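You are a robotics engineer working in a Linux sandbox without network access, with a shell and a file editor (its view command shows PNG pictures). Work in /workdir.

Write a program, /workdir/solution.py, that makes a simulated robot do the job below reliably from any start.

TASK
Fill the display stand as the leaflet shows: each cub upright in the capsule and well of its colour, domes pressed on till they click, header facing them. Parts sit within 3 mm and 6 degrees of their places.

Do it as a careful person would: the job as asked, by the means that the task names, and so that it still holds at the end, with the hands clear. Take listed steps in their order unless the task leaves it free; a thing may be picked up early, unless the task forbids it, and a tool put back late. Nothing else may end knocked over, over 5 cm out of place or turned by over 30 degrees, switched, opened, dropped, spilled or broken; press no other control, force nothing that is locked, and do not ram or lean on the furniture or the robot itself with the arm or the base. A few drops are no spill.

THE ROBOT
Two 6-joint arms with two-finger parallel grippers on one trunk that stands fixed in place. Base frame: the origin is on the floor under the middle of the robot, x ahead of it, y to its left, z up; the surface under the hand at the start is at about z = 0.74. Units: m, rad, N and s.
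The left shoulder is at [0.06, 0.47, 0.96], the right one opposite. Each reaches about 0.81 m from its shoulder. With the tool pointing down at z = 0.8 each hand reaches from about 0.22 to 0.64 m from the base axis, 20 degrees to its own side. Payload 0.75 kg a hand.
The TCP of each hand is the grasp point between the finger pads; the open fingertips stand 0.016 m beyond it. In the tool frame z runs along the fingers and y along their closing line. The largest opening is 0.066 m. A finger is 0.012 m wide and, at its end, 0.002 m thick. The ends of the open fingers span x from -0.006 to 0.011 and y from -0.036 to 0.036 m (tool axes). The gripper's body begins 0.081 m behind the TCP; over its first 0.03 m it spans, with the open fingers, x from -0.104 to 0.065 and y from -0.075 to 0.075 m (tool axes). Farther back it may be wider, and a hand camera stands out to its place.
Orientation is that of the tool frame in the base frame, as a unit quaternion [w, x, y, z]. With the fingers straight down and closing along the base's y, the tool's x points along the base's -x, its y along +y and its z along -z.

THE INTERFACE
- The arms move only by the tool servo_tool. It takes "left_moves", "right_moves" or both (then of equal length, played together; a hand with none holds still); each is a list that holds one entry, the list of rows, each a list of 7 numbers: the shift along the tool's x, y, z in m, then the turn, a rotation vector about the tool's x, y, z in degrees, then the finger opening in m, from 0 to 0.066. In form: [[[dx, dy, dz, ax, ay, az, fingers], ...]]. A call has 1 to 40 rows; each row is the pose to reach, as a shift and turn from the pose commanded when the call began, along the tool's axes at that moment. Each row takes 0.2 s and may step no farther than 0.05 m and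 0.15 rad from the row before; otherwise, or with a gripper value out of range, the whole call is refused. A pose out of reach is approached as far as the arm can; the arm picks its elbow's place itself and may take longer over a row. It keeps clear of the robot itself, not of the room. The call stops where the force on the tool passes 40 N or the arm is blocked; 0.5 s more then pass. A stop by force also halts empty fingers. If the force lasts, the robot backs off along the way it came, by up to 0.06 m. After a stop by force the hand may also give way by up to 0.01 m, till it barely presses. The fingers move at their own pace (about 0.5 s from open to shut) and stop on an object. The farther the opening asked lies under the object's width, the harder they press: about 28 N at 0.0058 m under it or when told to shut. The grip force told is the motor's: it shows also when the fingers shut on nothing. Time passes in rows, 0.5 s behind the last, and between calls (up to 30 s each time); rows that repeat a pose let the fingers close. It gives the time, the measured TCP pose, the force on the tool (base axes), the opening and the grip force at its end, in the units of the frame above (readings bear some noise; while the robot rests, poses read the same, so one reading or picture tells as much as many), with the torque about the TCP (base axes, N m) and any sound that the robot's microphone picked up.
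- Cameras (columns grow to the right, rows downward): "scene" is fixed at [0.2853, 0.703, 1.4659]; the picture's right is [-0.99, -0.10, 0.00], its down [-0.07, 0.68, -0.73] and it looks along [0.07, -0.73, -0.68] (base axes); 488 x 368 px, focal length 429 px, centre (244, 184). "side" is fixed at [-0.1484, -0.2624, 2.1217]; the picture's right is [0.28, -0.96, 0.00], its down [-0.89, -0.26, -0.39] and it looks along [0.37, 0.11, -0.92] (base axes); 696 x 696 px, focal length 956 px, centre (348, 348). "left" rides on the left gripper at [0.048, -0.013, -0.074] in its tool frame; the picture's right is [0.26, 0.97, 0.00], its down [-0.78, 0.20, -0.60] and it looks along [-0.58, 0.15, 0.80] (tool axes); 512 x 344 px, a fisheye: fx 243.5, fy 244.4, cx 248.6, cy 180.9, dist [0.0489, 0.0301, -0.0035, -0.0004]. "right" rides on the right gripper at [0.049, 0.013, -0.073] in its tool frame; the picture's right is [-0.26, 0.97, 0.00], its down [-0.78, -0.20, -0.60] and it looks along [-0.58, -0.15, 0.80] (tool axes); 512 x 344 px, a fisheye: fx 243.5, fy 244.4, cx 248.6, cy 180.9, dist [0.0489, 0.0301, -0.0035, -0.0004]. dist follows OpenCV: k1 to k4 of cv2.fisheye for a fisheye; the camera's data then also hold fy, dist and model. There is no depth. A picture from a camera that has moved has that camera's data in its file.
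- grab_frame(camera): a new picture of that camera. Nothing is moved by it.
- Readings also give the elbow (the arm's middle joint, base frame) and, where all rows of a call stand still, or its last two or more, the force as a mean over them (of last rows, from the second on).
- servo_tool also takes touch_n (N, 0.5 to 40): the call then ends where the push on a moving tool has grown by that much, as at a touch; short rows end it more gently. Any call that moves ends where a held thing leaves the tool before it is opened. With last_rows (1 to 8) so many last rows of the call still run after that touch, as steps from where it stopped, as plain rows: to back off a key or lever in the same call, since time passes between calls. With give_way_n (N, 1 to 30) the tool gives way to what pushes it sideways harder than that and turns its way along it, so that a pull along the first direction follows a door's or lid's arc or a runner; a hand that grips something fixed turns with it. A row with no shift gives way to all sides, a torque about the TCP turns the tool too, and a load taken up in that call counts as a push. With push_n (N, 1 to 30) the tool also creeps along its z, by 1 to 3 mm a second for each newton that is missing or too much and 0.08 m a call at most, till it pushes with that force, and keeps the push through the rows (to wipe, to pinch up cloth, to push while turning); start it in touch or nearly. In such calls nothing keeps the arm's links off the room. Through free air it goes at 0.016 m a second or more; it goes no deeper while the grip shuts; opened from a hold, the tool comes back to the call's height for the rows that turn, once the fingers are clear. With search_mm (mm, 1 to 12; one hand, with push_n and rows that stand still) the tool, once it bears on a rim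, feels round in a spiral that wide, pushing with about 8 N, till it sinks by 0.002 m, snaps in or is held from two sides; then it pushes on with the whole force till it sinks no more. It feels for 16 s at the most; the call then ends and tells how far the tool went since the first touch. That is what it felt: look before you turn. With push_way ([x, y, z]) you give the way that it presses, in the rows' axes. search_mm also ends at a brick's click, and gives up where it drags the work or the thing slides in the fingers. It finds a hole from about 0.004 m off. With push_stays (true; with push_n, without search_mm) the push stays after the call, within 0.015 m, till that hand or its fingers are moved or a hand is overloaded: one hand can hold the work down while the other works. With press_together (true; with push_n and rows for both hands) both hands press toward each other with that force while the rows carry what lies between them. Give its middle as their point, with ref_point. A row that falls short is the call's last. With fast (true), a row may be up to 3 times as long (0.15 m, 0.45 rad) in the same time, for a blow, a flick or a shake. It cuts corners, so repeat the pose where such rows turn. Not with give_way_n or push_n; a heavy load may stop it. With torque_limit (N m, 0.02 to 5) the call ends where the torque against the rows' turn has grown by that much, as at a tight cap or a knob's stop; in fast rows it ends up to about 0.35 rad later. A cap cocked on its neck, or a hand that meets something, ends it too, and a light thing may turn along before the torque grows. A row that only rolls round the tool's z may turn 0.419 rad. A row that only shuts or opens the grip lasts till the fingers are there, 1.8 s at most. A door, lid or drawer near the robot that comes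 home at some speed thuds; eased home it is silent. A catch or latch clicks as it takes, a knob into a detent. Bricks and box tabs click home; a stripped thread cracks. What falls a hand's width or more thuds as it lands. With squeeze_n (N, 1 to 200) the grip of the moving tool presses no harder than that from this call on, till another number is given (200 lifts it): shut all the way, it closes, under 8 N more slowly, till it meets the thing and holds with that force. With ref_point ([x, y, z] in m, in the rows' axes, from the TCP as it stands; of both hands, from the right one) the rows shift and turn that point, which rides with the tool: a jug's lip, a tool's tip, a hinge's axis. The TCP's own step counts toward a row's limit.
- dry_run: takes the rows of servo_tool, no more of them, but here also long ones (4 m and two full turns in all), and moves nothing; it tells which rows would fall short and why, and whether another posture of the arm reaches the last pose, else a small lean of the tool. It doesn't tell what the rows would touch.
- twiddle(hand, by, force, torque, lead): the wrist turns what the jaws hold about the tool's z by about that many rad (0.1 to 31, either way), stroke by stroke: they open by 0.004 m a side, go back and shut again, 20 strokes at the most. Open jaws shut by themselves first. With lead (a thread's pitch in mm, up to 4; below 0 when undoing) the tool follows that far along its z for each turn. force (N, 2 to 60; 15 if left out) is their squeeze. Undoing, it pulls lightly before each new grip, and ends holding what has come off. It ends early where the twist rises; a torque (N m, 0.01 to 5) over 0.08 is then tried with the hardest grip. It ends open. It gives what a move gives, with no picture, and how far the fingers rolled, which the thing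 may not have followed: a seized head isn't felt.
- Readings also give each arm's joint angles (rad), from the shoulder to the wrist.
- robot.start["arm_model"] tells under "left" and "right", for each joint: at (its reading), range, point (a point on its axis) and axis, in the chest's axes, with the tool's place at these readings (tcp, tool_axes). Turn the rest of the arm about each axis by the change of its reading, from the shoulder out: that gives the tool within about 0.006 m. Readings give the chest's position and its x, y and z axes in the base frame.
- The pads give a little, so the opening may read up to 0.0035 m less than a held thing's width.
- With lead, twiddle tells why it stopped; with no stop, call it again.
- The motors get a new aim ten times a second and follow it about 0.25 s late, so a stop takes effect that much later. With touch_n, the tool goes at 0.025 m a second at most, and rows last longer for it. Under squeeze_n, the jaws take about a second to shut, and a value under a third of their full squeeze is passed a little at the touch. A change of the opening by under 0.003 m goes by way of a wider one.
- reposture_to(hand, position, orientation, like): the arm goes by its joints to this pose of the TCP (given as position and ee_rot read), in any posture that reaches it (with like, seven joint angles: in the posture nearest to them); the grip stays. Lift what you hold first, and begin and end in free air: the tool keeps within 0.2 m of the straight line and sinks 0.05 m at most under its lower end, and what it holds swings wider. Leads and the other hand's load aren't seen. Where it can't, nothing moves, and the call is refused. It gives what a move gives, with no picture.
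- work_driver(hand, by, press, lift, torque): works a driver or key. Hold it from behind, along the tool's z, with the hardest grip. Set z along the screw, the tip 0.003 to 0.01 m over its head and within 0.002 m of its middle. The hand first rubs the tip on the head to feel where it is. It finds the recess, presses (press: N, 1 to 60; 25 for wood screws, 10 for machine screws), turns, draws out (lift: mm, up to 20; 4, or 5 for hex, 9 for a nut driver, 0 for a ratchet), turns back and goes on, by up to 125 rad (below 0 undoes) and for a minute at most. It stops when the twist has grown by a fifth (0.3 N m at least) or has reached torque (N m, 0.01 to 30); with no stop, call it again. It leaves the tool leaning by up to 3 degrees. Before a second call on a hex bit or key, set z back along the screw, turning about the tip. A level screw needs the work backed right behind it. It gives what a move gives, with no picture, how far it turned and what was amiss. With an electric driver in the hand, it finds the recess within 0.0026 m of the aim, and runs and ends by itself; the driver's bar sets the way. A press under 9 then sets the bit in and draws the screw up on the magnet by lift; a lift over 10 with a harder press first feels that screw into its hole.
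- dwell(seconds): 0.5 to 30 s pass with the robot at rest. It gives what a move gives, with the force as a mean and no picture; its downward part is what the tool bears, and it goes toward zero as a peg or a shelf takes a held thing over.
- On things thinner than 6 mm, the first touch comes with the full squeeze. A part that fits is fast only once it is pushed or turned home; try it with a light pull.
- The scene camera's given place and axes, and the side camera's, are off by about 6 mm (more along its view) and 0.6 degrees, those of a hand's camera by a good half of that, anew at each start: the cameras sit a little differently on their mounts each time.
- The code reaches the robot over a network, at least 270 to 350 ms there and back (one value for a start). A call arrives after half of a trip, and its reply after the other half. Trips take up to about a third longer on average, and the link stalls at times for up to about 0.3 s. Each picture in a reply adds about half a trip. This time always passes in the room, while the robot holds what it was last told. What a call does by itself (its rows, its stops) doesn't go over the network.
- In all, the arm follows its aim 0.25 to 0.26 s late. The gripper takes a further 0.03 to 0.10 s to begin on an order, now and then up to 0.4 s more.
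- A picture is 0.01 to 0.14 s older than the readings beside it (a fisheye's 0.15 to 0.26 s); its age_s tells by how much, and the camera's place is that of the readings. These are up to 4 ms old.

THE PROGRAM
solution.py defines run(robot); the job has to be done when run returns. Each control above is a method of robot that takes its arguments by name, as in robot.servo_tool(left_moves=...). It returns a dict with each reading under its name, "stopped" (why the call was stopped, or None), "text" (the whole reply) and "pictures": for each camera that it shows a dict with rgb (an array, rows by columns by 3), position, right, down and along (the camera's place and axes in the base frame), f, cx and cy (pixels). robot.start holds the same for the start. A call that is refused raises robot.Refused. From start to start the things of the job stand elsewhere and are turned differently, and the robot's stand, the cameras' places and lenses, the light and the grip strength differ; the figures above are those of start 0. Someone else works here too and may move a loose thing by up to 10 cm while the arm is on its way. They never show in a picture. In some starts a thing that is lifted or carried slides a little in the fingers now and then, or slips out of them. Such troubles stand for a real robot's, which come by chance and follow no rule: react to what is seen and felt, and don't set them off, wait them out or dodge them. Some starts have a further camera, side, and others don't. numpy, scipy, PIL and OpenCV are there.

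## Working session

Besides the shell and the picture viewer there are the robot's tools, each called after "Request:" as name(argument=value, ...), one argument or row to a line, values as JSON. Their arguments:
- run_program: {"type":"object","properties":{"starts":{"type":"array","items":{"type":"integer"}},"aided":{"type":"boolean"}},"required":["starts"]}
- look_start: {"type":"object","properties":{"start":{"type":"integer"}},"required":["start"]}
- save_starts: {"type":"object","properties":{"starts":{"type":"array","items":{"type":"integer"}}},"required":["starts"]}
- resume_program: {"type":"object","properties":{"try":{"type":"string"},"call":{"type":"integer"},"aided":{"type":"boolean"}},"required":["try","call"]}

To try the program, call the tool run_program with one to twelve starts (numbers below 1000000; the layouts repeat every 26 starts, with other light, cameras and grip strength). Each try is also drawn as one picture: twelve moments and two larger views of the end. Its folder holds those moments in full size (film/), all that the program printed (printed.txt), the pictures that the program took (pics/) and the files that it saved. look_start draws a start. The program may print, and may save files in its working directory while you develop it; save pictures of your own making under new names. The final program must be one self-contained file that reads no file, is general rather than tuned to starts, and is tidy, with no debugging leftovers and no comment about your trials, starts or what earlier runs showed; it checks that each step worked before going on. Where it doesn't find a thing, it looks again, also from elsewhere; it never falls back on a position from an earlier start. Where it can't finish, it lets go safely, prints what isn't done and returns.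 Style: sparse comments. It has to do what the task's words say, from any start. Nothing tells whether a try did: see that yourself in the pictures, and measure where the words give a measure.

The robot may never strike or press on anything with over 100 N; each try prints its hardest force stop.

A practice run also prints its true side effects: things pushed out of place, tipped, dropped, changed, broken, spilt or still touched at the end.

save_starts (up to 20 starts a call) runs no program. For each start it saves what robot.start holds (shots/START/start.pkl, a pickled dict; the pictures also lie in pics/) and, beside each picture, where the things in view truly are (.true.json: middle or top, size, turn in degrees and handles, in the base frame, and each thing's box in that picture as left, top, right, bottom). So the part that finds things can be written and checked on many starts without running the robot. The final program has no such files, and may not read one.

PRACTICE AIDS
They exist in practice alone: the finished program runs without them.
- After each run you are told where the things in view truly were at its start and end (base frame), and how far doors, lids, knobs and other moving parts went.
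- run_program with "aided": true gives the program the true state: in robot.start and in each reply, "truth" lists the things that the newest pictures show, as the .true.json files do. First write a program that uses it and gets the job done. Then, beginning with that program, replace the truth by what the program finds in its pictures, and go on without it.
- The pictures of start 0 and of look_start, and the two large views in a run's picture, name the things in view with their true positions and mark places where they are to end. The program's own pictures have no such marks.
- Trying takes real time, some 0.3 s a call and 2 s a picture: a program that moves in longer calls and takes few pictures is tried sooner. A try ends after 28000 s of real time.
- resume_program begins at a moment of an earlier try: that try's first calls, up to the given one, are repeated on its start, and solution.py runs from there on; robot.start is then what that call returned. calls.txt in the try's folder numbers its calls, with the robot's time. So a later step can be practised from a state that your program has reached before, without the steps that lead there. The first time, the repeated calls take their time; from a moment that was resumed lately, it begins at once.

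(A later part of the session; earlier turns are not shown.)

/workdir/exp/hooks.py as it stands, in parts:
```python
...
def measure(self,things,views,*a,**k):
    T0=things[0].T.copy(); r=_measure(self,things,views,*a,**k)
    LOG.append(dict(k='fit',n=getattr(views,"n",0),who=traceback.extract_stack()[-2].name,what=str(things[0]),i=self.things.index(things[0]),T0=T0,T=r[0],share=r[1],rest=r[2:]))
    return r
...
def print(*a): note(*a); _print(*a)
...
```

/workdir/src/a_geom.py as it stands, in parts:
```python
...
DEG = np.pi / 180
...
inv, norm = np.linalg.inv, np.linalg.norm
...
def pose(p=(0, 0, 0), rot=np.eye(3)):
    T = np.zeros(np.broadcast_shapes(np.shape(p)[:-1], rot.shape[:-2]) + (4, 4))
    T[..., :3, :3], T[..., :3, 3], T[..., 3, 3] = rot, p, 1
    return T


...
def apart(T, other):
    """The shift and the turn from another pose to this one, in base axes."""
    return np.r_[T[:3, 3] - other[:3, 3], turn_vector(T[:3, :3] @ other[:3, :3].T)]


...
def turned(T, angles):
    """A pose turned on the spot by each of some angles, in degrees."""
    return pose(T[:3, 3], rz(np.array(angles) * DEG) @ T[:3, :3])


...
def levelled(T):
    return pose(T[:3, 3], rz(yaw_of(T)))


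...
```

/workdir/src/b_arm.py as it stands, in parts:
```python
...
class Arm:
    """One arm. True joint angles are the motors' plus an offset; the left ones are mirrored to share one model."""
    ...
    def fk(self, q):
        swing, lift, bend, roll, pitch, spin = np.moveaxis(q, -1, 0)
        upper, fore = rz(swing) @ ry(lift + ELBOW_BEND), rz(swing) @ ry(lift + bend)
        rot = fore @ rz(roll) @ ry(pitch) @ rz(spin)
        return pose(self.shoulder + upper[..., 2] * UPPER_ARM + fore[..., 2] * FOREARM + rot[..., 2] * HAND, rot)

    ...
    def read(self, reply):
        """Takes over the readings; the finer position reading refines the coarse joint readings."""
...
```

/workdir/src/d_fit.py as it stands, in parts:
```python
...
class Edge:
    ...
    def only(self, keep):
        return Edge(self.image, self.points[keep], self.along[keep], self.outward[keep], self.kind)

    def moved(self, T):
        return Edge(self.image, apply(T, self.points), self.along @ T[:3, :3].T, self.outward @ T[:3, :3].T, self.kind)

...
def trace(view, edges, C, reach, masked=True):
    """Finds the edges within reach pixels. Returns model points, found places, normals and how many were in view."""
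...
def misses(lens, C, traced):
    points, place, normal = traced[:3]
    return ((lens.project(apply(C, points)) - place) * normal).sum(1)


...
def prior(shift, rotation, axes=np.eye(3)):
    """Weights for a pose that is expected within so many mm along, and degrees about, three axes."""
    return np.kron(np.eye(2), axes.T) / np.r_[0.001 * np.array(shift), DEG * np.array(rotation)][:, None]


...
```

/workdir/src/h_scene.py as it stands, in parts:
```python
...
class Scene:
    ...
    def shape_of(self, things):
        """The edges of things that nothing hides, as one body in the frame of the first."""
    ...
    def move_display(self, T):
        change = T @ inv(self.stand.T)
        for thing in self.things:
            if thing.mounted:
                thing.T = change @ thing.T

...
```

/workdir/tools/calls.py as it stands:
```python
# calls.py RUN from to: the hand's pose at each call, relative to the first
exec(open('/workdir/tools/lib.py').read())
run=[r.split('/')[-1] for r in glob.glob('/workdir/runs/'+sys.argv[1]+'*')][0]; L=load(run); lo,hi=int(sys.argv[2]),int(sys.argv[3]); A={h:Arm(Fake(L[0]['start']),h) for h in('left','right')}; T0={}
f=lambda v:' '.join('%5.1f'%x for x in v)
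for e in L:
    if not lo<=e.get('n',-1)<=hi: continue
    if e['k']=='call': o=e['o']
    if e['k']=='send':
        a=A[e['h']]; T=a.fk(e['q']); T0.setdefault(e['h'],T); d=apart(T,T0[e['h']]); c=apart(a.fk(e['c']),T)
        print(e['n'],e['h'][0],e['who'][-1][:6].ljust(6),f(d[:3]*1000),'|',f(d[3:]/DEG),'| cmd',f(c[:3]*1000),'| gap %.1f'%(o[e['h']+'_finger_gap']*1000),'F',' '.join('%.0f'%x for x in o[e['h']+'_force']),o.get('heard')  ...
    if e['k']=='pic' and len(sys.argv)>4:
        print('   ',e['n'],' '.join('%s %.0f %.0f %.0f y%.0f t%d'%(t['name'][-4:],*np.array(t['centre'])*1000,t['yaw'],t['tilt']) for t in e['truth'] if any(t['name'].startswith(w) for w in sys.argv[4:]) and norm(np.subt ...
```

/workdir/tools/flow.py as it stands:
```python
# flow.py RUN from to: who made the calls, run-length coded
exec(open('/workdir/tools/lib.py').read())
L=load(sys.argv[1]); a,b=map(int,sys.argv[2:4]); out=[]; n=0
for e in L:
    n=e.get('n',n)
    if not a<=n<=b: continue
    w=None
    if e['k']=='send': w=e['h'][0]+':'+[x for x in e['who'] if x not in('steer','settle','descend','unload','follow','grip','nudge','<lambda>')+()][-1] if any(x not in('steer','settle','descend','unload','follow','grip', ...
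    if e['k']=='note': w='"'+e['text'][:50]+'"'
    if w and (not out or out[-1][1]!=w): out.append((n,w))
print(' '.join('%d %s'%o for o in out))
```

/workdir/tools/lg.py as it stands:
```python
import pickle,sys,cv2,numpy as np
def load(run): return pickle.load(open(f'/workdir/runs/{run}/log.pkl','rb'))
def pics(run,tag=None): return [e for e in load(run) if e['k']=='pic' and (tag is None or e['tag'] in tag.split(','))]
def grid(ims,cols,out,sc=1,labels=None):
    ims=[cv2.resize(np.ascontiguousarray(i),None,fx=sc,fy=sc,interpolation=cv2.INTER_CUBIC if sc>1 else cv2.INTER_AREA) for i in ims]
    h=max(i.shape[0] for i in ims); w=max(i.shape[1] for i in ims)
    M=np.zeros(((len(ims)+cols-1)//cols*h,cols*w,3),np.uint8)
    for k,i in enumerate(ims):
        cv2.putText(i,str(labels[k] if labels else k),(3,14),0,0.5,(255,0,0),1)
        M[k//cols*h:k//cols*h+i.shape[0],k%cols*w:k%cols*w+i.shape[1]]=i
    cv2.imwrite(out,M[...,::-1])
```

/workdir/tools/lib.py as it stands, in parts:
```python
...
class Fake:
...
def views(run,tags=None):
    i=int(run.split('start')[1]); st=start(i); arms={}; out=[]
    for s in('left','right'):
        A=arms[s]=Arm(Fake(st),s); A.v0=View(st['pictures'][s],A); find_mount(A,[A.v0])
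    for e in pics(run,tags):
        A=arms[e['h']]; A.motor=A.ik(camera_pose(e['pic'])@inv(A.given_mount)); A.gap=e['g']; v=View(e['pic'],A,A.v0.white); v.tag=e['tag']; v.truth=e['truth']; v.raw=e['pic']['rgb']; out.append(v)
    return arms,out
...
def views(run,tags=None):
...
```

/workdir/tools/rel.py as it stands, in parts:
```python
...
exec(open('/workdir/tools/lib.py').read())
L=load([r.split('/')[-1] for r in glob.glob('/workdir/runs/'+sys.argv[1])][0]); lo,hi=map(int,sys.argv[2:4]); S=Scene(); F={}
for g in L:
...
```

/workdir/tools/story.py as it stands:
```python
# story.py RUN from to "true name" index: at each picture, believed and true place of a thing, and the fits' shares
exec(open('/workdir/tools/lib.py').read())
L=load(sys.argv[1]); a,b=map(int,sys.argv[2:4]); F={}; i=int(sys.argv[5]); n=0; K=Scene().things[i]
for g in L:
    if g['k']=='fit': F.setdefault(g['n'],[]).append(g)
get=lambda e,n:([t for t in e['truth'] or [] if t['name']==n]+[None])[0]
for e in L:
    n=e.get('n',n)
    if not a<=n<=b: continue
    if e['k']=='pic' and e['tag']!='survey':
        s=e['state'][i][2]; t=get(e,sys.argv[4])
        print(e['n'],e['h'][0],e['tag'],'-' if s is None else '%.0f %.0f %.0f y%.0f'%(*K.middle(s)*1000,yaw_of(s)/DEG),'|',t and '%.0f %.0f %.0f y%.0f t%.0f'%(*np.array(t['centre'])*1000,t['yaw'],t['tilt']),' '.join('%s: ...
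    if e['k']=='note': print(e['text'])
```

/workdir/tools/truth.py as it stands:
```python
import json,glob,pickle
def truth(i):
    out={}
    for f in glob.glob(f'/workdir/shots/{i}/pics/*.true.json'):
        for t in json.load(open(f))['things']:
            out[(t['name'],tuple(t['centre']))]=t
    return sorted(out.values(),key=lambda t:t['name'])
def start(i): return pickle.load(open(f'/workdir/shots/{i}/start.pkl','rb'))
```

View /workdir/v/a.png

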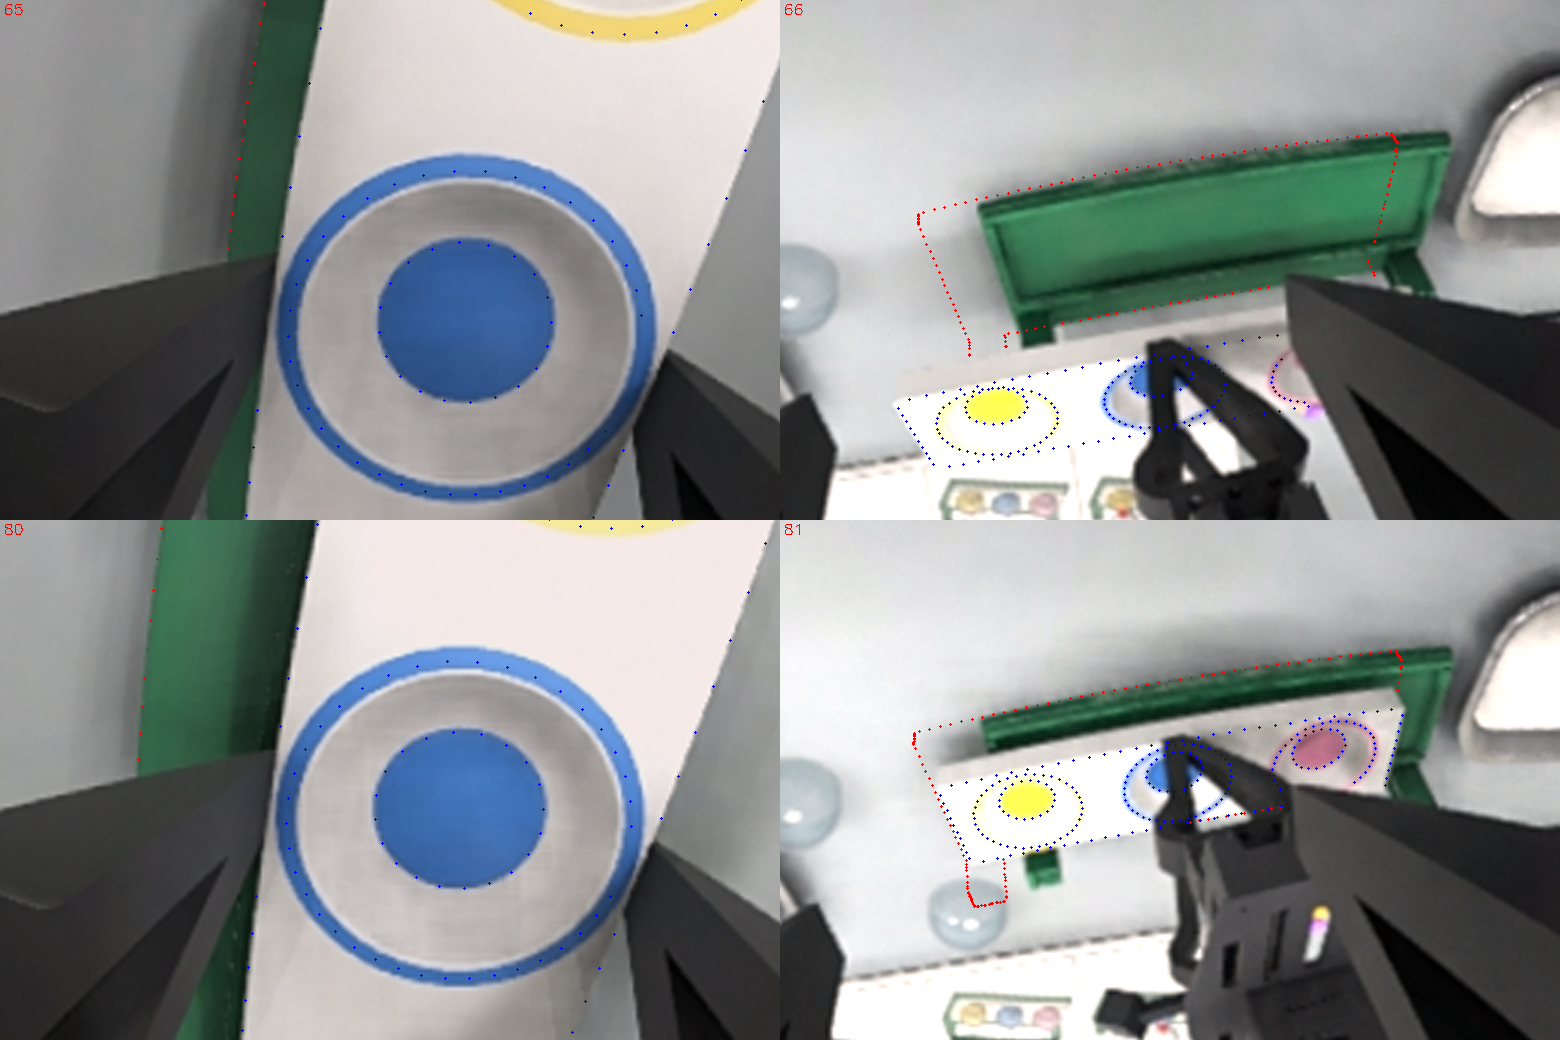

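```bash
cd /workdir; export OMP_NUM_THREADS=1; python3 - <<'E'
exec(open('/workdir/tools/lib.py').read())
L=load('032_start25'); last=None
for e in L:
    if e['k'] in('pic','scene') and e['n']<70:
        t=[(t['centre'],t['yaw']) for t in e['truth'] if t['name']=='display stand']
        if t: print(e['n'],t,end='; ')
print()
E
python3 tools/calls.py 032_start25 38 64; ls runs/032_start25 runs/032_start25/film | head -40
```

```text
4 [([0.366, 0.039, 0.759], -84.0)]; 6 [([0.366, 0.039, 0.759], -84.0)]; 8 [([0.366, 0.039, 0.759], -84.0)]; 10 [([0.366, 0.039, 0.759], -84.0)]; 12 [([0.366, 0.039, 0.759], -84.0)]; 14 [([0.366, 0.039, 0.759], -84.0)]; 16 [([0.366, 0.039, 0.759], -84.0)]; 18 [([0.366, 0.039, 0.759], -84.0)]; 20 [([0.366, 0.039, 0.759], -84.0)]; 23 [([0.366, 0.039, 0.759], -84.0)]; 25 [([0.366, 0.039, 0.759], -84.0)]; 27 [([0.366, 0.039, 0.759], -84.0)]; 29 [([0.366, 0.039, 0.759], -84.0)]; 31 [([0.366, 0.039, 0.759], -84.0)]; 33 [([0.366, 0.039, 0.759], -84.0)]; 35 [([0.366, 0.039, 0.759], -84.0)]; 37 [([0.366, 0.039, 0.759], -84.0)]; 39 [([0.366, 0.039, 0.759], -84.0)]; 41 [([0.366, 0.039, 0.759], -84.0)]; 43 [([0.366, 0.039, 0.759], -84.0)]; 54 [([0.362, 0.086, 0.759], -84.0)]; 56 [([0.362, 0.086, 0.759], -84.0)]; 62 [([0.362, 0.086, 0.759], -84.0)]; 65 [([0.362, 0.086, 0.759], -84.0)]; 66 [([0.362, 0.086, 0.759], -84.0)]; 68 [([0.362, 0.086, 0.759], -84.0)]; 69 [([0.362, 0.086, 0.759], -84.0)]; 
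38 r follow   0.0   0.0   0.0 |   0.0   0.0   0.0 | cmd  -0.7   1.8  -0.9 | gap 66.0 F -6 -10 -4  
40 r follow -39.6 -396.1   6.3 |   1.0  -0.2  45.0 | cmd  -1.1  -2.1   2.8 | gap 66.0 F 6 0 2  
42 r follow -102.3 113.1 -212.6 |  13.4  30.2  37.7 | cmd  -4.4   1.5  -1.2 | gap 66.0 F -6 -12 2  
44 r steer  -102.3 113.3 -215.7 |  13.4  30.3  37.5 | cmd   0.0  -0.0   0.0 | gap 66.0 F -4 -9 2  
45 r steer  -102.4 113.4 -215.7 |  13.4  30.3  37.5 | cmd   0.0   0.0   0.0 | gap 66.0 F -3 -9 3  
46 r unload -102.4 113.6 -215.8 |  13.4  30.2  37.5 | cmd  -0.0  -0.2   0.1 | gap 66.0 F -4 -8 4  
47 r steer  -102.4 113.7 -215.9 |  13.4  30.3  37.5 | cmd   0.0   0.0   0.0 | gap 66.0 F -4 -7 2  
48 r unload -102.5 113.8 -216.0 |  13.4  30.3  37.5 | cmd   0.1  -0.1   0.1 | gap 66.0 F -3 -7 3  
49 r steer  -80.2 119.4 -250.2 |  14.8  30.3  38.2 | cmd   8.7  -9.3 -14.8 | gap 66.0 F -7 -8 15  
50 r steer  -74.2 113.7 -246.3 |  12.9  31.1  37.6 | cmd   6.0   1.9   8.6 | gap 66.0 F -3 -5 -2  
51 r steer  -82.7 117.8 -212.3 |  14.1  31.1  38.4 | cmd   0.8   1.3  12.8 | gap 66.0 F 9 14 -4  
52 r follow -39.6 -392.3   3.7 |   3.3  -0.4  42.0 | cmd  -0.2  -1.0   6.2 | gap 66.0 F 6 -0 3  
53 l follow   0.0   0.0   0.0 |   0.0   0.0   0.0 | cmd  -3.1  -4.7   0.5 | gap 65.9 F -4 10 2  
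55 l steer  -11.3   3.8 -28.4 |  -0.5  -0.0   0.9 | cmd  -6.6   0.1  -3.8 | gap 65.9 F 2 -1 2  
57 l steer  -12.1   3.6 -42.1 |  -0.5  -0.0   1.0 | cmd  -7.1   0.9  -4.8 | gap 65.9 F 0 -1 4  
58 l steer  -12.5   4.2 -43.2 |  -0.5  -0.1   0.9 | cmd  -6.8   1.1  -4.7 | gap 65.9 F 1 -1 4  
59 l grip   -12.8   4.4 -43.7 |  -0.6   0.1   1.1 | cmd  -6.5   0.9  -4.2 | gap 53.1 F -0 1 5  
60 l steer  -13.3   2.5 -30.6 |   1.3   1.2   0.9 | cmd  -0.0  -6.1  12.7 | gap 53.1 F 0 0 -7  
61 l steer  -12.5   4.2   2.5 |  -0.3  -0.0   1.2 | cmd  -3.6  -1.4   7.7 | gap 53.1 F 4 -11 -5  
63 l follow  91.2  29.3  41.6 |  -0.2  -0.0   8.5 | cmd   1.6  -2.1   0.3 | gap 53.1 F -7 9 -0  
64 r follow -113.7  91.5 -67.6 |  -6.8 -22.8  49.9 | cmd  -0.8   4.0   1.4 | gap 66.0 F -0 -11 -2  
runs/032_start25:
calls.txt
film
film.png
log.pkl
pics
printed.txt
solution.py

runs/032_start25/film:
00_0s.png
01_50s.png
02_96s.png
03_190s.png
04_274s.png
05_384s.png
06_547s.png
07_728s.png
08_959s.png
09_1176s.png
10_1389s.png
11_1571s.png
```

```bash
cd /workdir; cat src/f_find.py; cat tools/sub.py; ls runs | tail -50 | tr '\n' ' '
```

```text
# ---------------------------------------------------------------- finding things

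CELL, MARGIN = 0.003, 90
CELLS = np.stack(np.meshgrid(np.arange(0.14, 0.9, CELL), np.arange(-0.66, 0.72, CELL), indexing="ij"), -1)


def spot(image, z, inner, outer, contrast, x=0):
    """Tests that an image laid out at height z is stronger at an inner point than at an outer one, all in mm."""
    return [(image, z, contrast, inner * way + (x, 0), outer * way + (x, 0)) for way in around(12)[:, :2]]


def above_table(image, z, radius, contrast):
    """Tests that an image is stronger round a circle than on the bare table."""
    return [(image, z, contrast, radius * way) for way in around(12)[:, :2]]


def border(image, z, half, inner, outer, contrast):
    """The same tests along a rectangle's sides, at two distances outside it."""
    tests = []
    for axis, side in itertools.product((0, 1), (-1, 1)):
        out, along = side * np.eye(2)[axis], np.eye(2)[1 - axis]
        for s in np.linspace(-1, 1, 6) * (half[1 - axis] - 24):
            tests.append((image, z, contrast, *(s * along + (half[axis] + d) * out for d in (inner, outer))))
    return tests


def strip(image, z, half, inner, outer, contrast):
    """The same tests across a line along x, and past its ends."""
    return ([(image, z, contrast, (x, inner), (x, outer)) for x in np.linspace(8 - half, half - 8, 12)]
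            + [(image, z, contrast, (s * (half - d), inner), (s * (half + d), inner)) for s in (-1, 1) for d in (6, 12, 20)])


def patterns(thing):
    """The ways in which a thing shows from above: tests, the turns to try them at, its pose among them, and a weight."""
    colour = thing.colour
    tests, turns = {
        "stand": (border("green", 10, (110, 44), -12, 12, 0.8), range(0, 180, 4)),
        "insert": ([test for k, name in enumerate(COLOURS) for test in spot(name, 8, 3, 42, 0.25, 68 * (k - 1))]
                   + border("light", 14, (102, 27), -6, 12, 0.15), range(0, 360, 5)),
        "cup": (spot(colour, 16, 18, 33, 0.7), [0]),
        "cub": (spot(colour, 24, 6, 21, 0.7) + spot("purple", 34, 0, 15, 0.5), [0]),
        "dome": (spot("glass", 16, 16, 33, 0.05) + spot("light", 16, 3, 18, 0.06) + above_table("glass", 16, 12, 0.08), [0]),
        "cup tray": (border("dark", 6, (100, 135), -18, 12, 0.25) + border("light", 14, (100, 135), -5, -15, 0.15)
                     + border("dark", 6, (100, 135), 0, 12, 0.15), range(0, 180, 2)),
        "cub tray": (border("light", 4, (95, 55), -24, -9, 0.25) + border("light", 8, (95, 55), 12, 0, 0.15),
                     range(0, 180, 3)),
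        "card": (strip("green", 28, 100, 0, -21, 0.7) + strip("yellow", 100, 100, 0, 24, 0.5)
                 + strip("dark", 16, 60, -12, -39, 0.3), range(-180, 1, 2)),
        "leaflet": (strip("light", 2, 210, -87, -102, 0.06) + strip("glass", 2, 210, -87, -105, -0.05), range(-130, -49)),
    }[thing.kind]
    ways = [(tests, turns, pose(0.006 * UP * (thing.kind == "card")), 1)]
    if thing.kind == "cub":
        ways.append((spot(colour, 14, 4, 24, 0.7) + spot("purple", 16, 0, 15, 0.5, 12), range(0, 360, 30),
                     pose((-HEAD[2], 0, 0.011), ry(90 * DEG)), 0.75))
    return ways


class Chart:
    """The table from above, as the mean of several pictures laid out at a given height, less what a screen hides."""

    def __init__(self, views, screen=None):
        low = np.dstack([CELLS, np.full(CELLS.shape[:2], TABLE + 0.025)])
        self.views = views
        self.shown = [screen is None or ~hidden(low, view.pose[:3, 3], screen.blocks()) for view in views]

    @functools.lru_cache(1)
    def layout(self, z):
        points, laid = np.dstack([CELLS, np.full(CELLS.shape[:2], TABLE + z / 1000)]), []
        for view, shown in zip(self.views, self.shown):
            uv, far = view.project(points), norm(points - view.pose[:3, 3], axis=-1)
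            weight = shown * view.clear(uv) * (0.3 / np.clip(far, 0.3, 0.8)) ** 4
            laid.append((uv.astype(np.float32), weight.astype(np.float32)))
        return laid

    @functools.lru_cache(16)
    def level(self, name, z):
        total, weights = 0, 1e-9
        for view, (uv, weight) in zip(self.views, self.layout(z)):
            image = np.minimum(4 * view.image(name), 1) if name in HUES else view.image(name)
            total, weights = total + weight * sample(image, uv), weights + weight
        usual = np.median((total / weights)[weights > 0.05])
        level = cv2.GaussianBlur((total - weights * usual) / (weights + 0.005), (0, 0), 0.7)
        return np.pad(level.astype(np.float32), MARGIN, "edge")

    def scores(self, tests, yaw):
        total = 0
        for name, z, contrast, *points in tests:
            inner, *outer = (self.level(name, z)[i:, j:][:CELLS.shape[0], :CELLS.shape[1]] for i, j in
                             MARGIN + np.round(points @ rz(-yaw)[:2, :2] / 1000 / CELL).astype(int))
            total += np.clip((inner - sum(outer)) / contrast, -1, 1)
        return total / len(tests)

    def match(self, thing, allowed):
        """The score and pose of a thing's best match in the allowed cells."""
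        found = []
        for tests, turns, T, weight in patterns(thing):
            scores = np.array([self.scores(tests, yaw * DEG) for yaw in turns])
            best = np.where(allowed, cv2.GaussianBlur(scores.max(0), (0, 0), 1), -1)
            i, j = np.unravel_index(best.argmax(), best.shape)
            found.append((weight * best[i, j], flat(*CELLS[i, j], turns[scores[:, i, j].argmax()] * DEG) @ T))
        return max(found, key=lambda item: item[0])


def in_view(view, thing):
    """The share of a thing that lies in a picture, clear of the fingers."""
    return view.clear(view.project(apply(thing.T, thing.underside()))).mean()


def sight(view, shape, T, span=0.036, reaches=(7, 5, 3, 2)):
    """Fits a large shape to a picture whose own place is in doubt."""
    T = search(view, shape, turned(T, np.array([-110, 0, 110]) * span), span)[0]
    return fit([view], [shape], [T], [prior((50, 50, 20), (6, 6, 12))], reaches)[0]


def calibrate(arms, views, landmarks):
    """Sets the joint offsets so that the landmarks lie still on the table in all pictures."""
    def residuals(x, scale):
        for arm, offset in zip(arms, x[:12].reshape(2, 6)):
            arm.offset = offset
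        for thing, T, move in zip(landmarks, first, x[12:].reshape(-1, 3)):
            thing.T = T @ flat(*move, 0)
        return np.concatenate([softened(misses(view.lens, inv(view.pose) @ thing.T, t), scale) / np.sqrt(len(t[0]) / 10)
                               for view, thing, t in sightings] + [x[:12] / 0.03, x[12:]])

    for span, reaches in ((0.036, (7, 5, 3, 2)), (0.009, (3, 2))):
        sightings, first = [], [thing.T for thing in landmarks]
        for view, thing in itertools.product(views, landmarks):
            if view.arm and in_view(view, thing) > 0.5:
                _, share, traced = sight(view, thing.edges, thing.T, span, reaches)
                if share > 0.5 and len(traced[0]) > 80:
                    sightings.append((view, thing, traced))
        x = np.r_[arms[0].offset, arms[1].offset, np.zeros(3 * len(landmarks))]
        for scale in (30, 1):
            x = x + solve(lambda d: residuals(x + d, scale), len(x), 30)
        residuals(x, 1)
    return sightings
def sub(f,*pairs):
    s=open(f).read()
    for a,b in pairs:
        assert s.count(a)==1,(f,a,s.count(a))
        s=s.replace(a,b)
    open(f,'w').write(s)
def between(f,a,b,new):
    s=open(f).read(); i=s.index(a); j=s.index(b,i) if b else len(s)
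    open(f,'w').write(s[:i]+new+s[j:])
022_start1 023_start1 024_start1 024_start3 024_start4 025_start1 025_start20 025_start5 025_start9 026_start25 027_start0 027_start16 027_start20 027_start22 027_start23 027_start25 027_start8 027_start9 028_start0 028_start20 028_start22 028_start25 028_start7 028_start9 029_start0 029_start13 029_start17 029_start20 029_start22 029_start25 030_start0 030_start16 030_start19 030_start20 030_start22 030_start4 030_start5 030_start9 031_start19 031_start22 031_start4 031_start9 032_start10 032_start12 032_start19 032_start2 032_start25 032_start3 032_start4 032_start6 
```

```bash
cd /workdir; export OMP_NUM_THREADS=1; nproc; cat > tools/moved.py <<'E'
# moved.py RUN: first sightings of the stand, with the belief shifted along it: shares of all edges and of the crossing ones
exec(open('/workdir/tools/lib.py').read())
run=sys.argv[1]; L=load(run); arms,V=views(run); P=list(zip([e for e in L if e['k']=='pic'],V)); S=Scene()
sends=[s for s in L if s['k']=='send']
def cross_share(view,things,T):
    shape=S.shape_of(things); C=inv(view.pose)@T
    edges=[e.only(np.abs(e.along[:,0])<0.7) for e in shape(inv(C)[:3,3])]
    t=trace(view,edges,C,2); return np.exp(-misses(view.lens,C,t)**2).sum()/max(t[3],20),t[3]
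for k,(e,v) in enumerate(P):
    if e['tag']!='see_both' or [s for s in sends if s['n']<e['n']][-1]['who'][-1]!='follow': continue
    if e['held'] is not None and e['held'] in(1,11): continue
    v.arm.offset=e['off']; held=e['held'] if e['held'] is not None else P[k-1][0]['held']; out=[]
    for dx in(0,-0.025,0.025,-0.04,0.05,-0.068,0.068,0.095):
        for t,s in zip(S.things,e['state']): t.T,t.mounted=s[2],bool(s[3])
        S.move_display(S.stand.T@pose((dx,0,0))); d=12
        T,share=S.measure(S.display,v,prior((d,d,5),(1,1,d/2)),turned(levelled(S.stand.T),np.array([-1,0,1])*d/8),0.0012*d)
        c,n=cross_share(v,S.display,T); out.append('%.2f/%.2f'%(share,c)+('(%d)'%n if dx==0 else ''))
    print(run[-7:],e['n'],str(S.things[held])[:9].ljust(9),' '.join(out))
E
for r in 032_start2 032_start10 032_start19 032_start4; do python3 tools/moved.py $r > v/m_$r.txt & done; wait; cat v/m_032*
```

```text
1
start10 56 insert    0.83/0.80(87) 0.68/0.44 0.55/0.27 0.64/0.27 0.42/0.07 0.47/0.08 0.32/0.08 0.27/0.08
start10 109 pink cup  0.80/0.68(92) 0.39/0.18 0.61/0.48 0.33/0.16 0.40/0.11 0.25/0.11 0.38/0.16 0.41/0.19
start10 136 blue cup  0.79/0.65(104) 0.65/0.37 0.43/0.14 0.38/0.12 0.47/0.07 0.30/0.04 0.50/0.07 0.48/0.07
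start10 160 yellow cu 0.75/0.69(174) 0.30/0.13 0.33/0.21 0.28/0.07 0.25/0.12 0.37/0.22 0.47/0.33 0.23/0.16
start10 184 pink cub  0.75/0.71(219) 0.36/0.24 0.44/0.31 0.28/0.11 0.27/0.25 0.60/0.37 0.36/0.33 0.21/0.19
start10 219 blue cub  0.80/0.68(144) 0.29/0.15 0.34/0.19 0.27/0.19 0.39/0.19 0.42/0.40 0.75/0.57 0.33/0.13
start10 270 yellow cu 0.80/0.76(131) 0.30/0.13 0.33/0.16 0.30/0.12 0.35/0.33 0.63/0.53 0.39/0.35 0.19/0.06
start10 316 pink dome 0.73/0.69(162) 0.34/0.24 0.29/0.17 0.34/0.24 0.39/0.27 0.56/0.42 0.40/0.27 0.24/0.26
start10 345 blue dome 0.76/0.71(110) 0.75/0.72 0.43/0.35 0.26/0.11 0.58/0.41 0.44/0.26 0.57/0.41 0.35/0.18
start10 379 yellow do 0.60/0.55(171) 0.23/0.07 0.25/0.10 0.23/0.06 0.20/0.03 0.36/0.27 0.46/0.37 0.22/0.10
start10 410 card      0.63/0.63(237) 0.22/0.14 0.23/0.11 0.21/0.12 0.25/0.14 0.33/0.23 0.26/0.16 0.15/0.09
start19 58 insert    0.83/0.86(138) 0.66/0.48 0.74/0.62 0.40/0.08 0.38/0.10 0.38/0.21 0.34/0.18 0.36/0.21
start19 167 insert    0.88/0.87(117) 0.63/0.35 0.60/0.39 0.46/0.08 0.36/0.08 0.38/0.14 0.33/0.20 0.33/0.20
start19 199 pink cup  0.86/0.85(84) 0.24/0.08 0.32/0.12 0.23/0.09 0.31/0.05 0.17/0.10 0.30/0.07 0.31/0.12
start19 228 blue cup  0.88/0.80(76) 0.40/0.15 0.33/0.09 0.44/0.13 0.22/0.18 0.45/0.02 0.22/0.12 0.17/0.09
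start19 251 yellow cu 0.87/0.76(56) 0.52/0.11 0.28/0.12 0.46/0.17 0.37/0.29 0.30/0.11 0.39/0.28 0.19/0.09
start19 298 pink cub  0.91/0.86(75) 0.44/0.20 0.39/0.12 0.29/0.06 0.38/0.22 0.59/0.47 0.57/0.34 0.32/0.22
start19 331 blue cub  0.78/0.65(141) 0.53/0.48 0.37/0.10 0.35/0.10 0.36/0.13 0.47/0.21 0.42/0.19 0.27/0.04
start19 365 yellow cu 0.81/0.76(119) 0.37/0.15 0.41/0.27 0.30/0.10 0.30/0.14 0.60/0.44 0.44/0.18 0.28/0.15
start19 398 pink dome 0.85/0.84(98) 0.24/0.13 0.32/0.27 0.18/0.12 0.27/0.21 0.40/0.34 0.27/0.20 0.14/0.06
start19 431 blue dome 0.83/0.80(138) 0.31/0.11 0.30/0.10 0.28/0.14 0.24/0.14 0.74/0.60 0.53/0.40 0.23/0.11
start19 459 yellow do 0.92/0.89(128) 0.40/0.18 0.35/0.18 0.34/0.10 0.52/0.45 0.42/0.23 0.53/0.45 0.21/0.08
start19 488 card      0.62/0.60(299) 0.41/0.20 0.42/0.35 0.20/0.11 0.30/0.23 0.33/0.24 0.30/0.23 0.21/0.16
_start2 56 insert    0.72/0.67(80) 0.60/0.40 0.38/0.09 0.44/0.10 0.33/0.04 0.32/0.08 0.37/0.15 0.42/0.21
_start2 85 pink cup  0.79/0.75(72) 0.25/0.06 0.37/0.10 0.20/0.02 0.30/0.04 0.17/0.06 0.33/0.04 0.38/0.13
_start2 110 blue cup  0.87/0.77(90) 0.38/0.08 0.37/0.06 0.35/0.08 0.29/0.10 0.30/0.03 0.26/0.07 0.24/0.16
_start2 133 yellow cu 0.73/0.60(51) 0.45/0.11 0.29/0.09 0.44/0.03 0.27/0.15 0.25/0.10 0.30/0.29 0.15/0.10
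_start2 178 pink cub  0.87/0.77(68) 0.41/0.26 0.36/0.05 0.31/0.06 0.63/0.38 0.61/0.48 0.57/0.34 0.30/0.25
_start2 206 pink cub  0.74/0.66(137) 0.45/0.27 0.49/0.16 0.39/0.19 0.72/0.55 0.28/0.19 0.73/0.60 0.42/0.28
_start2 287 pink cub  0.89/0.86(68) 0.32/0.09 0.37/0.25 0.30/0.12 0.36/0.26 0.58/0.43 0.48/0.25 0.23/0.15
_start2 320 blue cub  0.75/0.65(209) 0.24/0.15 0.32/0.16 0.22/0.15 0.35/0.15 0.44/0.36 0.57/0.41 0.32/0.08
_start2 369 yellow cu 0.81/0.65(74) 0.39/0.06 0.37/0.15 0.34/0.16 0.30/0.14 0.57/0.36 0.47/0.31 0.17/0.11
_start2 396 pink dome 0.77/0.73(146) 0.30/0.13 0.27/0.08 0.22/0.05 0.32/0.16 0.54/0.55 0.50/0.33 0.34/0.27
_start2 432 blue dome 0.83/0.78(126) 0.35/0.09 0.36/0.13 0.31/0.16 0.29/0.14 0.63/0.55 0.56/0.44 0.19/0.09
_start2 460 yellow do 0.86/0.81(110) 0.34/0.08 0.35/0.19 0.30/0.13 0.25/0.10 0.43/0.26 0.55/0.46 0.20/0.21
_start2 495 card      0.58/0.54(251) 0.25/0.12 0.50/0.37 0.26/0.12 0.20/0.15 0.32/0.19 0.28/0.19 0.16/0.10
_start4 54 insert    0.78/0.74(81) 0.49/0.24 0.74/0.73 0.39/0.19 0.36/0.15 0.43/0.15 0.38/0.13 0.28/0.12
_start4 102 pink cup  0.85/0.88(70) 0.41/0.11 0.49/0.11 0.36/0.06 0.47/0.10 0.30/0.00 0.39/0.08 0.35/0.12
_start4 128 blue cup  0.87/0.72(62) 0.54/0.09 0.43/0.23 0.46/0.12 0.31/0.17 0.48/0.07 0.31/0.13 0.23/0.13
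_start4 152 yellow cu 0.81/0.79(67) 0.41/0.13 0.31/0.07 0.34/0.08 0.38/0.25 0.46/0.22 0.34/0.23 0.16/0.09
_start4 178 pink cub  0.85/0.81(226) 0.34/0.29 0.37/0.29 0.15/0.09 0.64/0.52 0.37/0.27 0.58/0.42 0.20/0.18
_start4 218 blue cub  0.87/0.78(71) 0.41/0.16 0.49/0.34 0.32/0.14 0.51/0.36 0.46/0.35 0.83/0.65 0.38/0.16
_start4 256 yellow cu 0.87/0.92(119) 0.38/0.15 0.34/0.20 0.44/0.34 0.34/0.24 0.70/0.61 0.43/0.43 0.18/0.11
```

```bash
cd /workdir; export OMP_NUM_THREADS=1; python3 tools/flow.py 032_start12 255 365; python3 tools/story.py 032_start12 255 365 "pink cub" 5; python3 tools/calls.py 032_start12 262 296
```

```text
255 r:sink 258 r:release 259 r:rise 261 "placed blue cup [0.2 0.  0.9 0. ]" 263 r:travel 265 r:pick 269 r:take 270 r:rise 274 r:travel 276 r:glide 281 r:sink 284 r:release 285 r:rise 287 "placed yellow cup [0.1 0.2 0.9 0. ]" 288 r:travel 289 l:travel 293 l:pick 294 "the pink cub went out of sight" 295 l:travel 362 "the pink cub could not be made out" 363 l:travel 364 r:travel
257 r see_both 287 102 758 y0 | 286 102 758 y-9 t0 cup:0.66 sta:0.74
261 r check 287 102 758 y0 | 286 102 758 y-9 t0 sta:0.84 cup:0.94
placed blue cup [0.2 0.  0.9 0. ]
264 r approach 287 102 758 y0 | 286 102 758 y-9 t0 cup:0.83
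266 r pick 287 102 758 y0 | 286 102 758 y-9 t0 cup:0.84
272 r pick 287 102 758 y0 | 286 102 758 y-9 t0 cup:0.77
275 r see_both 287 102 758 y0 | 286 102 758 y-9 t0 cup:0.80 sta:0.86
277 r see_both 287 102 758 y0 | 286 102 758 y-9 t0 cup:0.82 sta:0.82
280 r see_both 287 102 758 y0 | 286 102 758 y-9 t0 cup:0.77 sta:0.80
283 r see_both 287 102 758 y0 | 286 102 758 y-9 t0 cup:0.71 sta:0.73
287 r check 287 102 758 y0 | 286 102 758 y-9 t0 sta:0.75 cup:0.96
placed yellow cup [0.1 0.2 0.9 0. ]
290 l approach 287 102 758 y0 | 286 102 758 y-9 t0 cub:0.86
292 l approach 286 103 760 y-11 | 286 102 758 y-9 t0 cub:0.83
294 l pick 286 103 759 y-12 | 292 78 749 y-22 t93 cub:0.06 cub:0.05 cub:0.07 cub:0.06
the pink cub went out of sight
296 l approach 286 103 759 y-12 | 292 78 749 y-22 t93 cub:0.20 cub:0.23 cub:0.21 cub:0.21 cub:0.43
298 l look_around 286 103 759 y-12 | 292 78 749 y-22 t93 
300 l look_around 286 103 759 y-12 | 292 78 749 y-22 t93 
302 l look_around 286 103 759 y-12 | 292 78 749 y-22 t93 
305 l approach 292 76 751 y-120 | 292 78 749 y-22 t93 cub:0.20 cub:0.32
307 l look_around 292 76 751 y-120 | 292 78 749 y-22 t93 
309 l look_around 292 76 751 y-120 | 292 78 749 y-22 t93 
311 l look_around 292 76 751 y-120 | 292 78 749 y-22 t93 
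313 l look_around 434 6 780 y-107 | 292 78 749 y-22 t93 cub:0.28 cub:0.28 cub:0.27 cub:0.27 cub:0.29
315 l look_around 434 6 780 y-107 | 292 78 749 y-22 t93 cub:0.23 cub:0.23 cub:0.22 cub:0.18 cub:0.24
317 l look_around 434 6 780 y-107 | 292 78 749 y-22 t93 cub:0.36 cub:0.36 cub:0.37 cub:0.26 cub:0.65
320 l approach 439 12 778 y-108 | 292 78 749 y-22 t93 cub:0.16 cub:0.29
322 l look_around 439 12 778 y-108 | 292 78 749 y-22 t93 
324 l look_around 439 12 778 y-108 | 292 78 749 y-22 t93 
326 l look_around 439 12 778 y-108 | 292 78 749 y-22 t93 
328 l look_around 434 6 780 y-107 | 292 78 749 y-22 t93 cub:0.27 cub:0.27 cub:0.27 cub:0.24 cub:0.28
330 l look_around 434 6 780 y-107 | 292 78 749 y-22 t93 cub:0.22 cub:0.21 cub:0.22 cub:0.19 cub:0.27
332 l look_around 434 6 780 y-107 | 292 78 749 y-22 t93 cub:0.38 cub:0.36 cub:0.39 cub:0.29 cub:0.62
335 l approach 438 14 779 y-107 | 292 78 749 y-22 t93 cub:0.29 cub:0.27
337 l look_around 438 14 779 y-107 | 292 78 749 y-22 t93 
339 l look_around 438 14 779 y-107 | 292 78 749 y-22 t93 
341 l look_around 438 14 779 y-107 | 292 78 749 y-22 t93 
343 l look_around 434 6 780 y-107 | 292 78 749 y-22 t93 cub:0.26 cub:0.28 cub:0.26 cub:0.29 cub:0.23
345 l look_around 434 6 780 y-107 | 292 78 749 y-22 t93 cub:0.24 cub:0.24 cub:0.25 cub:0.20 cub:0.25
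347 l look_around 434 6 780 y-107 | 292 78 749 y-22 t93 cub:0.36 cub:0.35 cub:0.36 cub:0.61 cub:0.68
350 l approach 437 13 778 y-107 | 292 78 749 y-22 t93 cub:0.05 cub:0.24
352 l look_around 437 13 778 y-107 | 292 78 749 y-22 t93 
354 l look_around 437 13 778 y-107 | 292 78 749 y-22 t93 
356 l look_around 437 13 778 y-107 | 292 78 749 y-22 t93 
358 l look_around 434 6 780 y-107 | 292 78 749 y-22 t93 cub:0.26 cub:0.27 cub:0.24 cub:0.25 cub:0.26
360 l look_around 434 6 780 y-107 | 292 78 749 y-22 t93 cub:0.22 cub:0.23 cub:0.21 cub:0.18 cub:0.23
362 l look_around 434 6 780 y-107 | 292 78 749 y-22 t93 cub:0.33 cub:0.36 cub:0.34 cub:0.28 cub:0.62
the pink cub could not be made out
365 r approach 439 11 777 y-67 | 292 78 749 y-22 t93 cub:0.12 cub:0.21
263 r follow   0.0   0.0   0.0 |   0.0   0.0   0.0 | cmd   3.4  -6.0  10.4 | gap 64.3 F 12 1 -5  
265 r steer    3.7  -6.8 -25.2 |  -1.1  -0.9  -0.0 | cmd   5.3  -4.6   2.0 | gap 64.3 F -10 -1 4  
267 r steer    6.0  -4.2 -36.1 |  -1.1  -0.9  -0.7 | cmd   6.5  -1.8   1.7 | gap 64.3 F -11 -1 4  
268 r steer    7.5  -4.0 -36.1 |  -1.1  -1.2  -0.5 | cmd   4.1  -7.4   1.1 | gap 64.3 F -6 1 3  
269 r grip     7.6  -4.4 -36.1 |  -1.1  -1.2  -0.4 | cmd   4.0  -7.0   1.1 | gap 47.3 F -8 0 3  
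270 r steer    7.9  -4.9 -21.4 |  -1.2   0.5  -0.5 | cmd  10.7  -6.2  14.0 | gap 47.3 F -0 2 -6  
271 r steer   10.9  -4.0  11.3 |  -0.9  -0.9  -0.3 | cmd   8.0  -3.9  12.4 | gap 47.3 F 5 1 -5  
274 r follow -121.7 358.8  29.9 |  -3.1   8.8 -167.1 | cmd   1.7   2.3  -1.8 | gap 46.4 F -6 -6 -0  
276 r glide  -118.4 360.4   8.7 |  -2.8   8.4 -167.6 | cmd  -3.3  -0.6  -8.1 | gap 46.4 F 2 1 4  
278 r glide  -119.8 361.9  -4.7 |  -3.0   7.7 -167.2 | cmd  -2.7  -1.2  -7.5 | gap 46.4 F -1 -0 3  
279 r glide  -118.7 361.8  -3.2 |  -3.0   7.8 -167.3 | cmd  -3.4  -1.3  -8.6 | gap 46.4 F 1 1 3  
281 r nudge  -118.5 362.1 -17.6 |  -2.9   7.9 -167.3 | cmd  -3.6  -1.6 -11.2 | gap 46.3 F 4 1 6  
282 r unload -118.8 361.7 -17.5 |  -3.0   7.8 -167.3 | cmd   2.1   0.3  -0.1 | gap 46.3 F 1 0 1  
284 r grip   -118.4 362.9 -17.0 |  -2.9   8.4 -167.5 | cmd   1.7  -0.9  -0.6 | gap 64.1 F 2 1 -2  
285 r steer  -118.7 362.0  -4.0 |  -4.0   7.4 -167.2 | cmd   5.6   3.2   9.4 | gap 64.1 F -0 -0 -7  
286 r steer  -118.9 362.6  29.2 |  -3.0   8.4 -167.2 | cmd   5.0   2.0   7.6 | gap 64.1 F 2 2 -6  
288 r follow -254.5 -10.0 229.9 |   7.4  -1.4 -99.1 | cmd   1.9  -1.6  -0.0 | gap 64.1 F 6 1 2  
289 l follow   0.0   0.0   0.0 |   0.0   0.0   0.0 | cmd -32.6 -55.0   9.2 | gap 40.1 F -5 8 3  
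291 l follow   0.9   2.1  -7.5 |  -0.5   1.2 -10.5 | cmd -34.2 -56.7  17.8 | gap 40.1 F 2 -3 -6  
293 l steer  -35.5 -52.7 -25.9 |  -6.1   0.2 -17.7 | cmd -40.7 -53.1  14.8 | gap 40.1 F -4 7 3  
295 l follow   2.3  -6.2   3.1 |  -2.2   0.3 -12.1 | cmd -35.4 -48.4   6.9 | gap 40.1 F 2 -2 4  
```

```bash
cd /workdir; export OMP_NUM_THREADS=1; cat > tools/drift.py <<'E'
# drift.py RUNS: sends after which the tracked command lies far from the hand, and unusual reply lines
exec(open('/workdir/tools/lib.py').read())
import re,collections
lines=collections.Counter()
for run in sorted(r.split('/')[-1] for p in sys.argv[1:] for r in glob.glob('/workdir/runs/'+p)):
    L=load(run); A={h:Arm(Fake(L[0]['start']),h) for h in('left','right')}; off={}
    for e in L:
        if e['k']=='call':
            o=e['o']
            for l in o['text'].split('\n'):
                if not l.startswith(('time','left_','right_','chest')): lines[re.sub(r'[-\d.]+','#',l)[:170]]+=1
        if e['k']=='send':
            a=A[e['h']]; c=apart(a.fk(e['c']),a.fk(e['q'])); bad=norm(c[:3])>0.03 or norm(c[3:])>0.12
            if bad and not off.get(e['h']): print(run,e['n'],e['h'],e['who'],(c[:3]*1000).round(),(c[3:]/DEG).round(),[l for l in o['text'].split('\n') if not l.startswith(('time','left_','right_','chest'))])
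            off[e['h']]=bad
for l,n in lines.most_common(): print(n,l)
E
python3 tools/drift.py '032_*' '031_*' '030_*' '027_*'
```

```text
027_start22 83 right ['descend', 'steer', 'steer'] [-12. -24. -50.] [-3.  4. -1.] ["right joints allow a turn about the tool's z of: [1.047, -4.887]"]Traceback (most recent call last):
  File "/workdir/tools/drift.py", line 6, in <module>
    L=load(run); A={h:Arm(Fake(L[0]['start']),h) for h in('left','right')}; off={}
  File "/workdir/tools/lg.py", line 2, in load
    def load(run): return pickle.load(open(f'/workdir/runs/{run}/log.pkl','rb'))
                                      ~~~~^^^^^^^^^^^^^^^^^^^^^^^^^^^^^^^^^^^^^
FileNotFoundError: [Errno 2] No such file or directory: '/workdir/runs/027_start25/log.pkl'
```

```bash
cd /workdir; export OMP_NUM_THREADS=1; sed -i "s#for r in glob.glob('/workdir/runs/'+p))#for r in glob.glob('/workdir/runs/'+p) if glob.glob(r+'/log.pkl'))#" tools/drift.py; python3 tools/drift.py '032_*' '031_*' '030_*' '028_*' | cut -c1-330
```

```text
028_start20 436 left ['rise', 'steer', 'steer'] [ 6. -0. 32.] [-1. -4.  0.] ["left joints allow a turn about the tool's z of: [4.538, -1.571]"]
032_start12 133 left ['park', 'travel', 'follow'] [  8. -27. -11.] [-3. -2. -6.] ["left joints allow a turn about the tool's z of: [2.793, -3.142]", 'stops so far: 1, the hardest at 40 N']
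032_start25 170 right ['park', 'travel', 'follow'] [104.  36.   9.] [ 5. -8. 15.] ["right joints allow a turn about the tool's z of: [3.142, -2.967]", 'stops so far: 3, the hardest at 47 N']
3460 right joints allow a turn about the tool's z of: [#, #]
3399 left joints allow a turn about the tool's z of: [#, #]
711 stops so far: #, the hardest at # N
33 stopped in row # (right hand): the force on the tool passed its limit at # N (the readings are from after the stop); the commanded pose is now the measured one
30 right hand out of reach, approached as far as the arm can: row # (row #: the arm would meet the robot's body; short by # m and # rad)
25 heard: snap
24 left hand out of reach, approached as far as the arm can: row # (row #: the arm would meet the robot's body; short by # m and # rad)
9 right hand out of reach, approached as far as the arm can: row # (row #: joint # at its end (# is at the shoulder); short by # m and # rad)
9 left hand out of reach, approached as far as the arm can: row # (row #: the arm is stretched; short by # m and # rad)
5 left hand out of reach, approached as far as the arm can: row # (row #: joint # at its end (# is at the shoulder); short by # m and # rad)
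4 heard: thud
3 stopped in row # (left hand): the force on the tool passed its limit at # N (the readings are from after the stop) (hand on the other arm); the commanded pose is now the 
1 right hand out of reach, approached as far as the arm can: row # (row #: the arm is stretched; short by # m and # rad)
1 stopped in row # (right hand): the force on the tool passed its limit at # N (the readings are from after the stop) (hand on the other arm); the commanded pose is now the
1 heard: pop
1 left hand out of reach, approached as far as the arm can: row # (row #: the arm would meet the other arm; short by # m and # rad)
1 stopped in row # (left hand): the held thing left the tool; the commanded pose is now the measured one
1 stopped in row # (right hand): the held thing left the tool; the commanded pose is now the measured one
```

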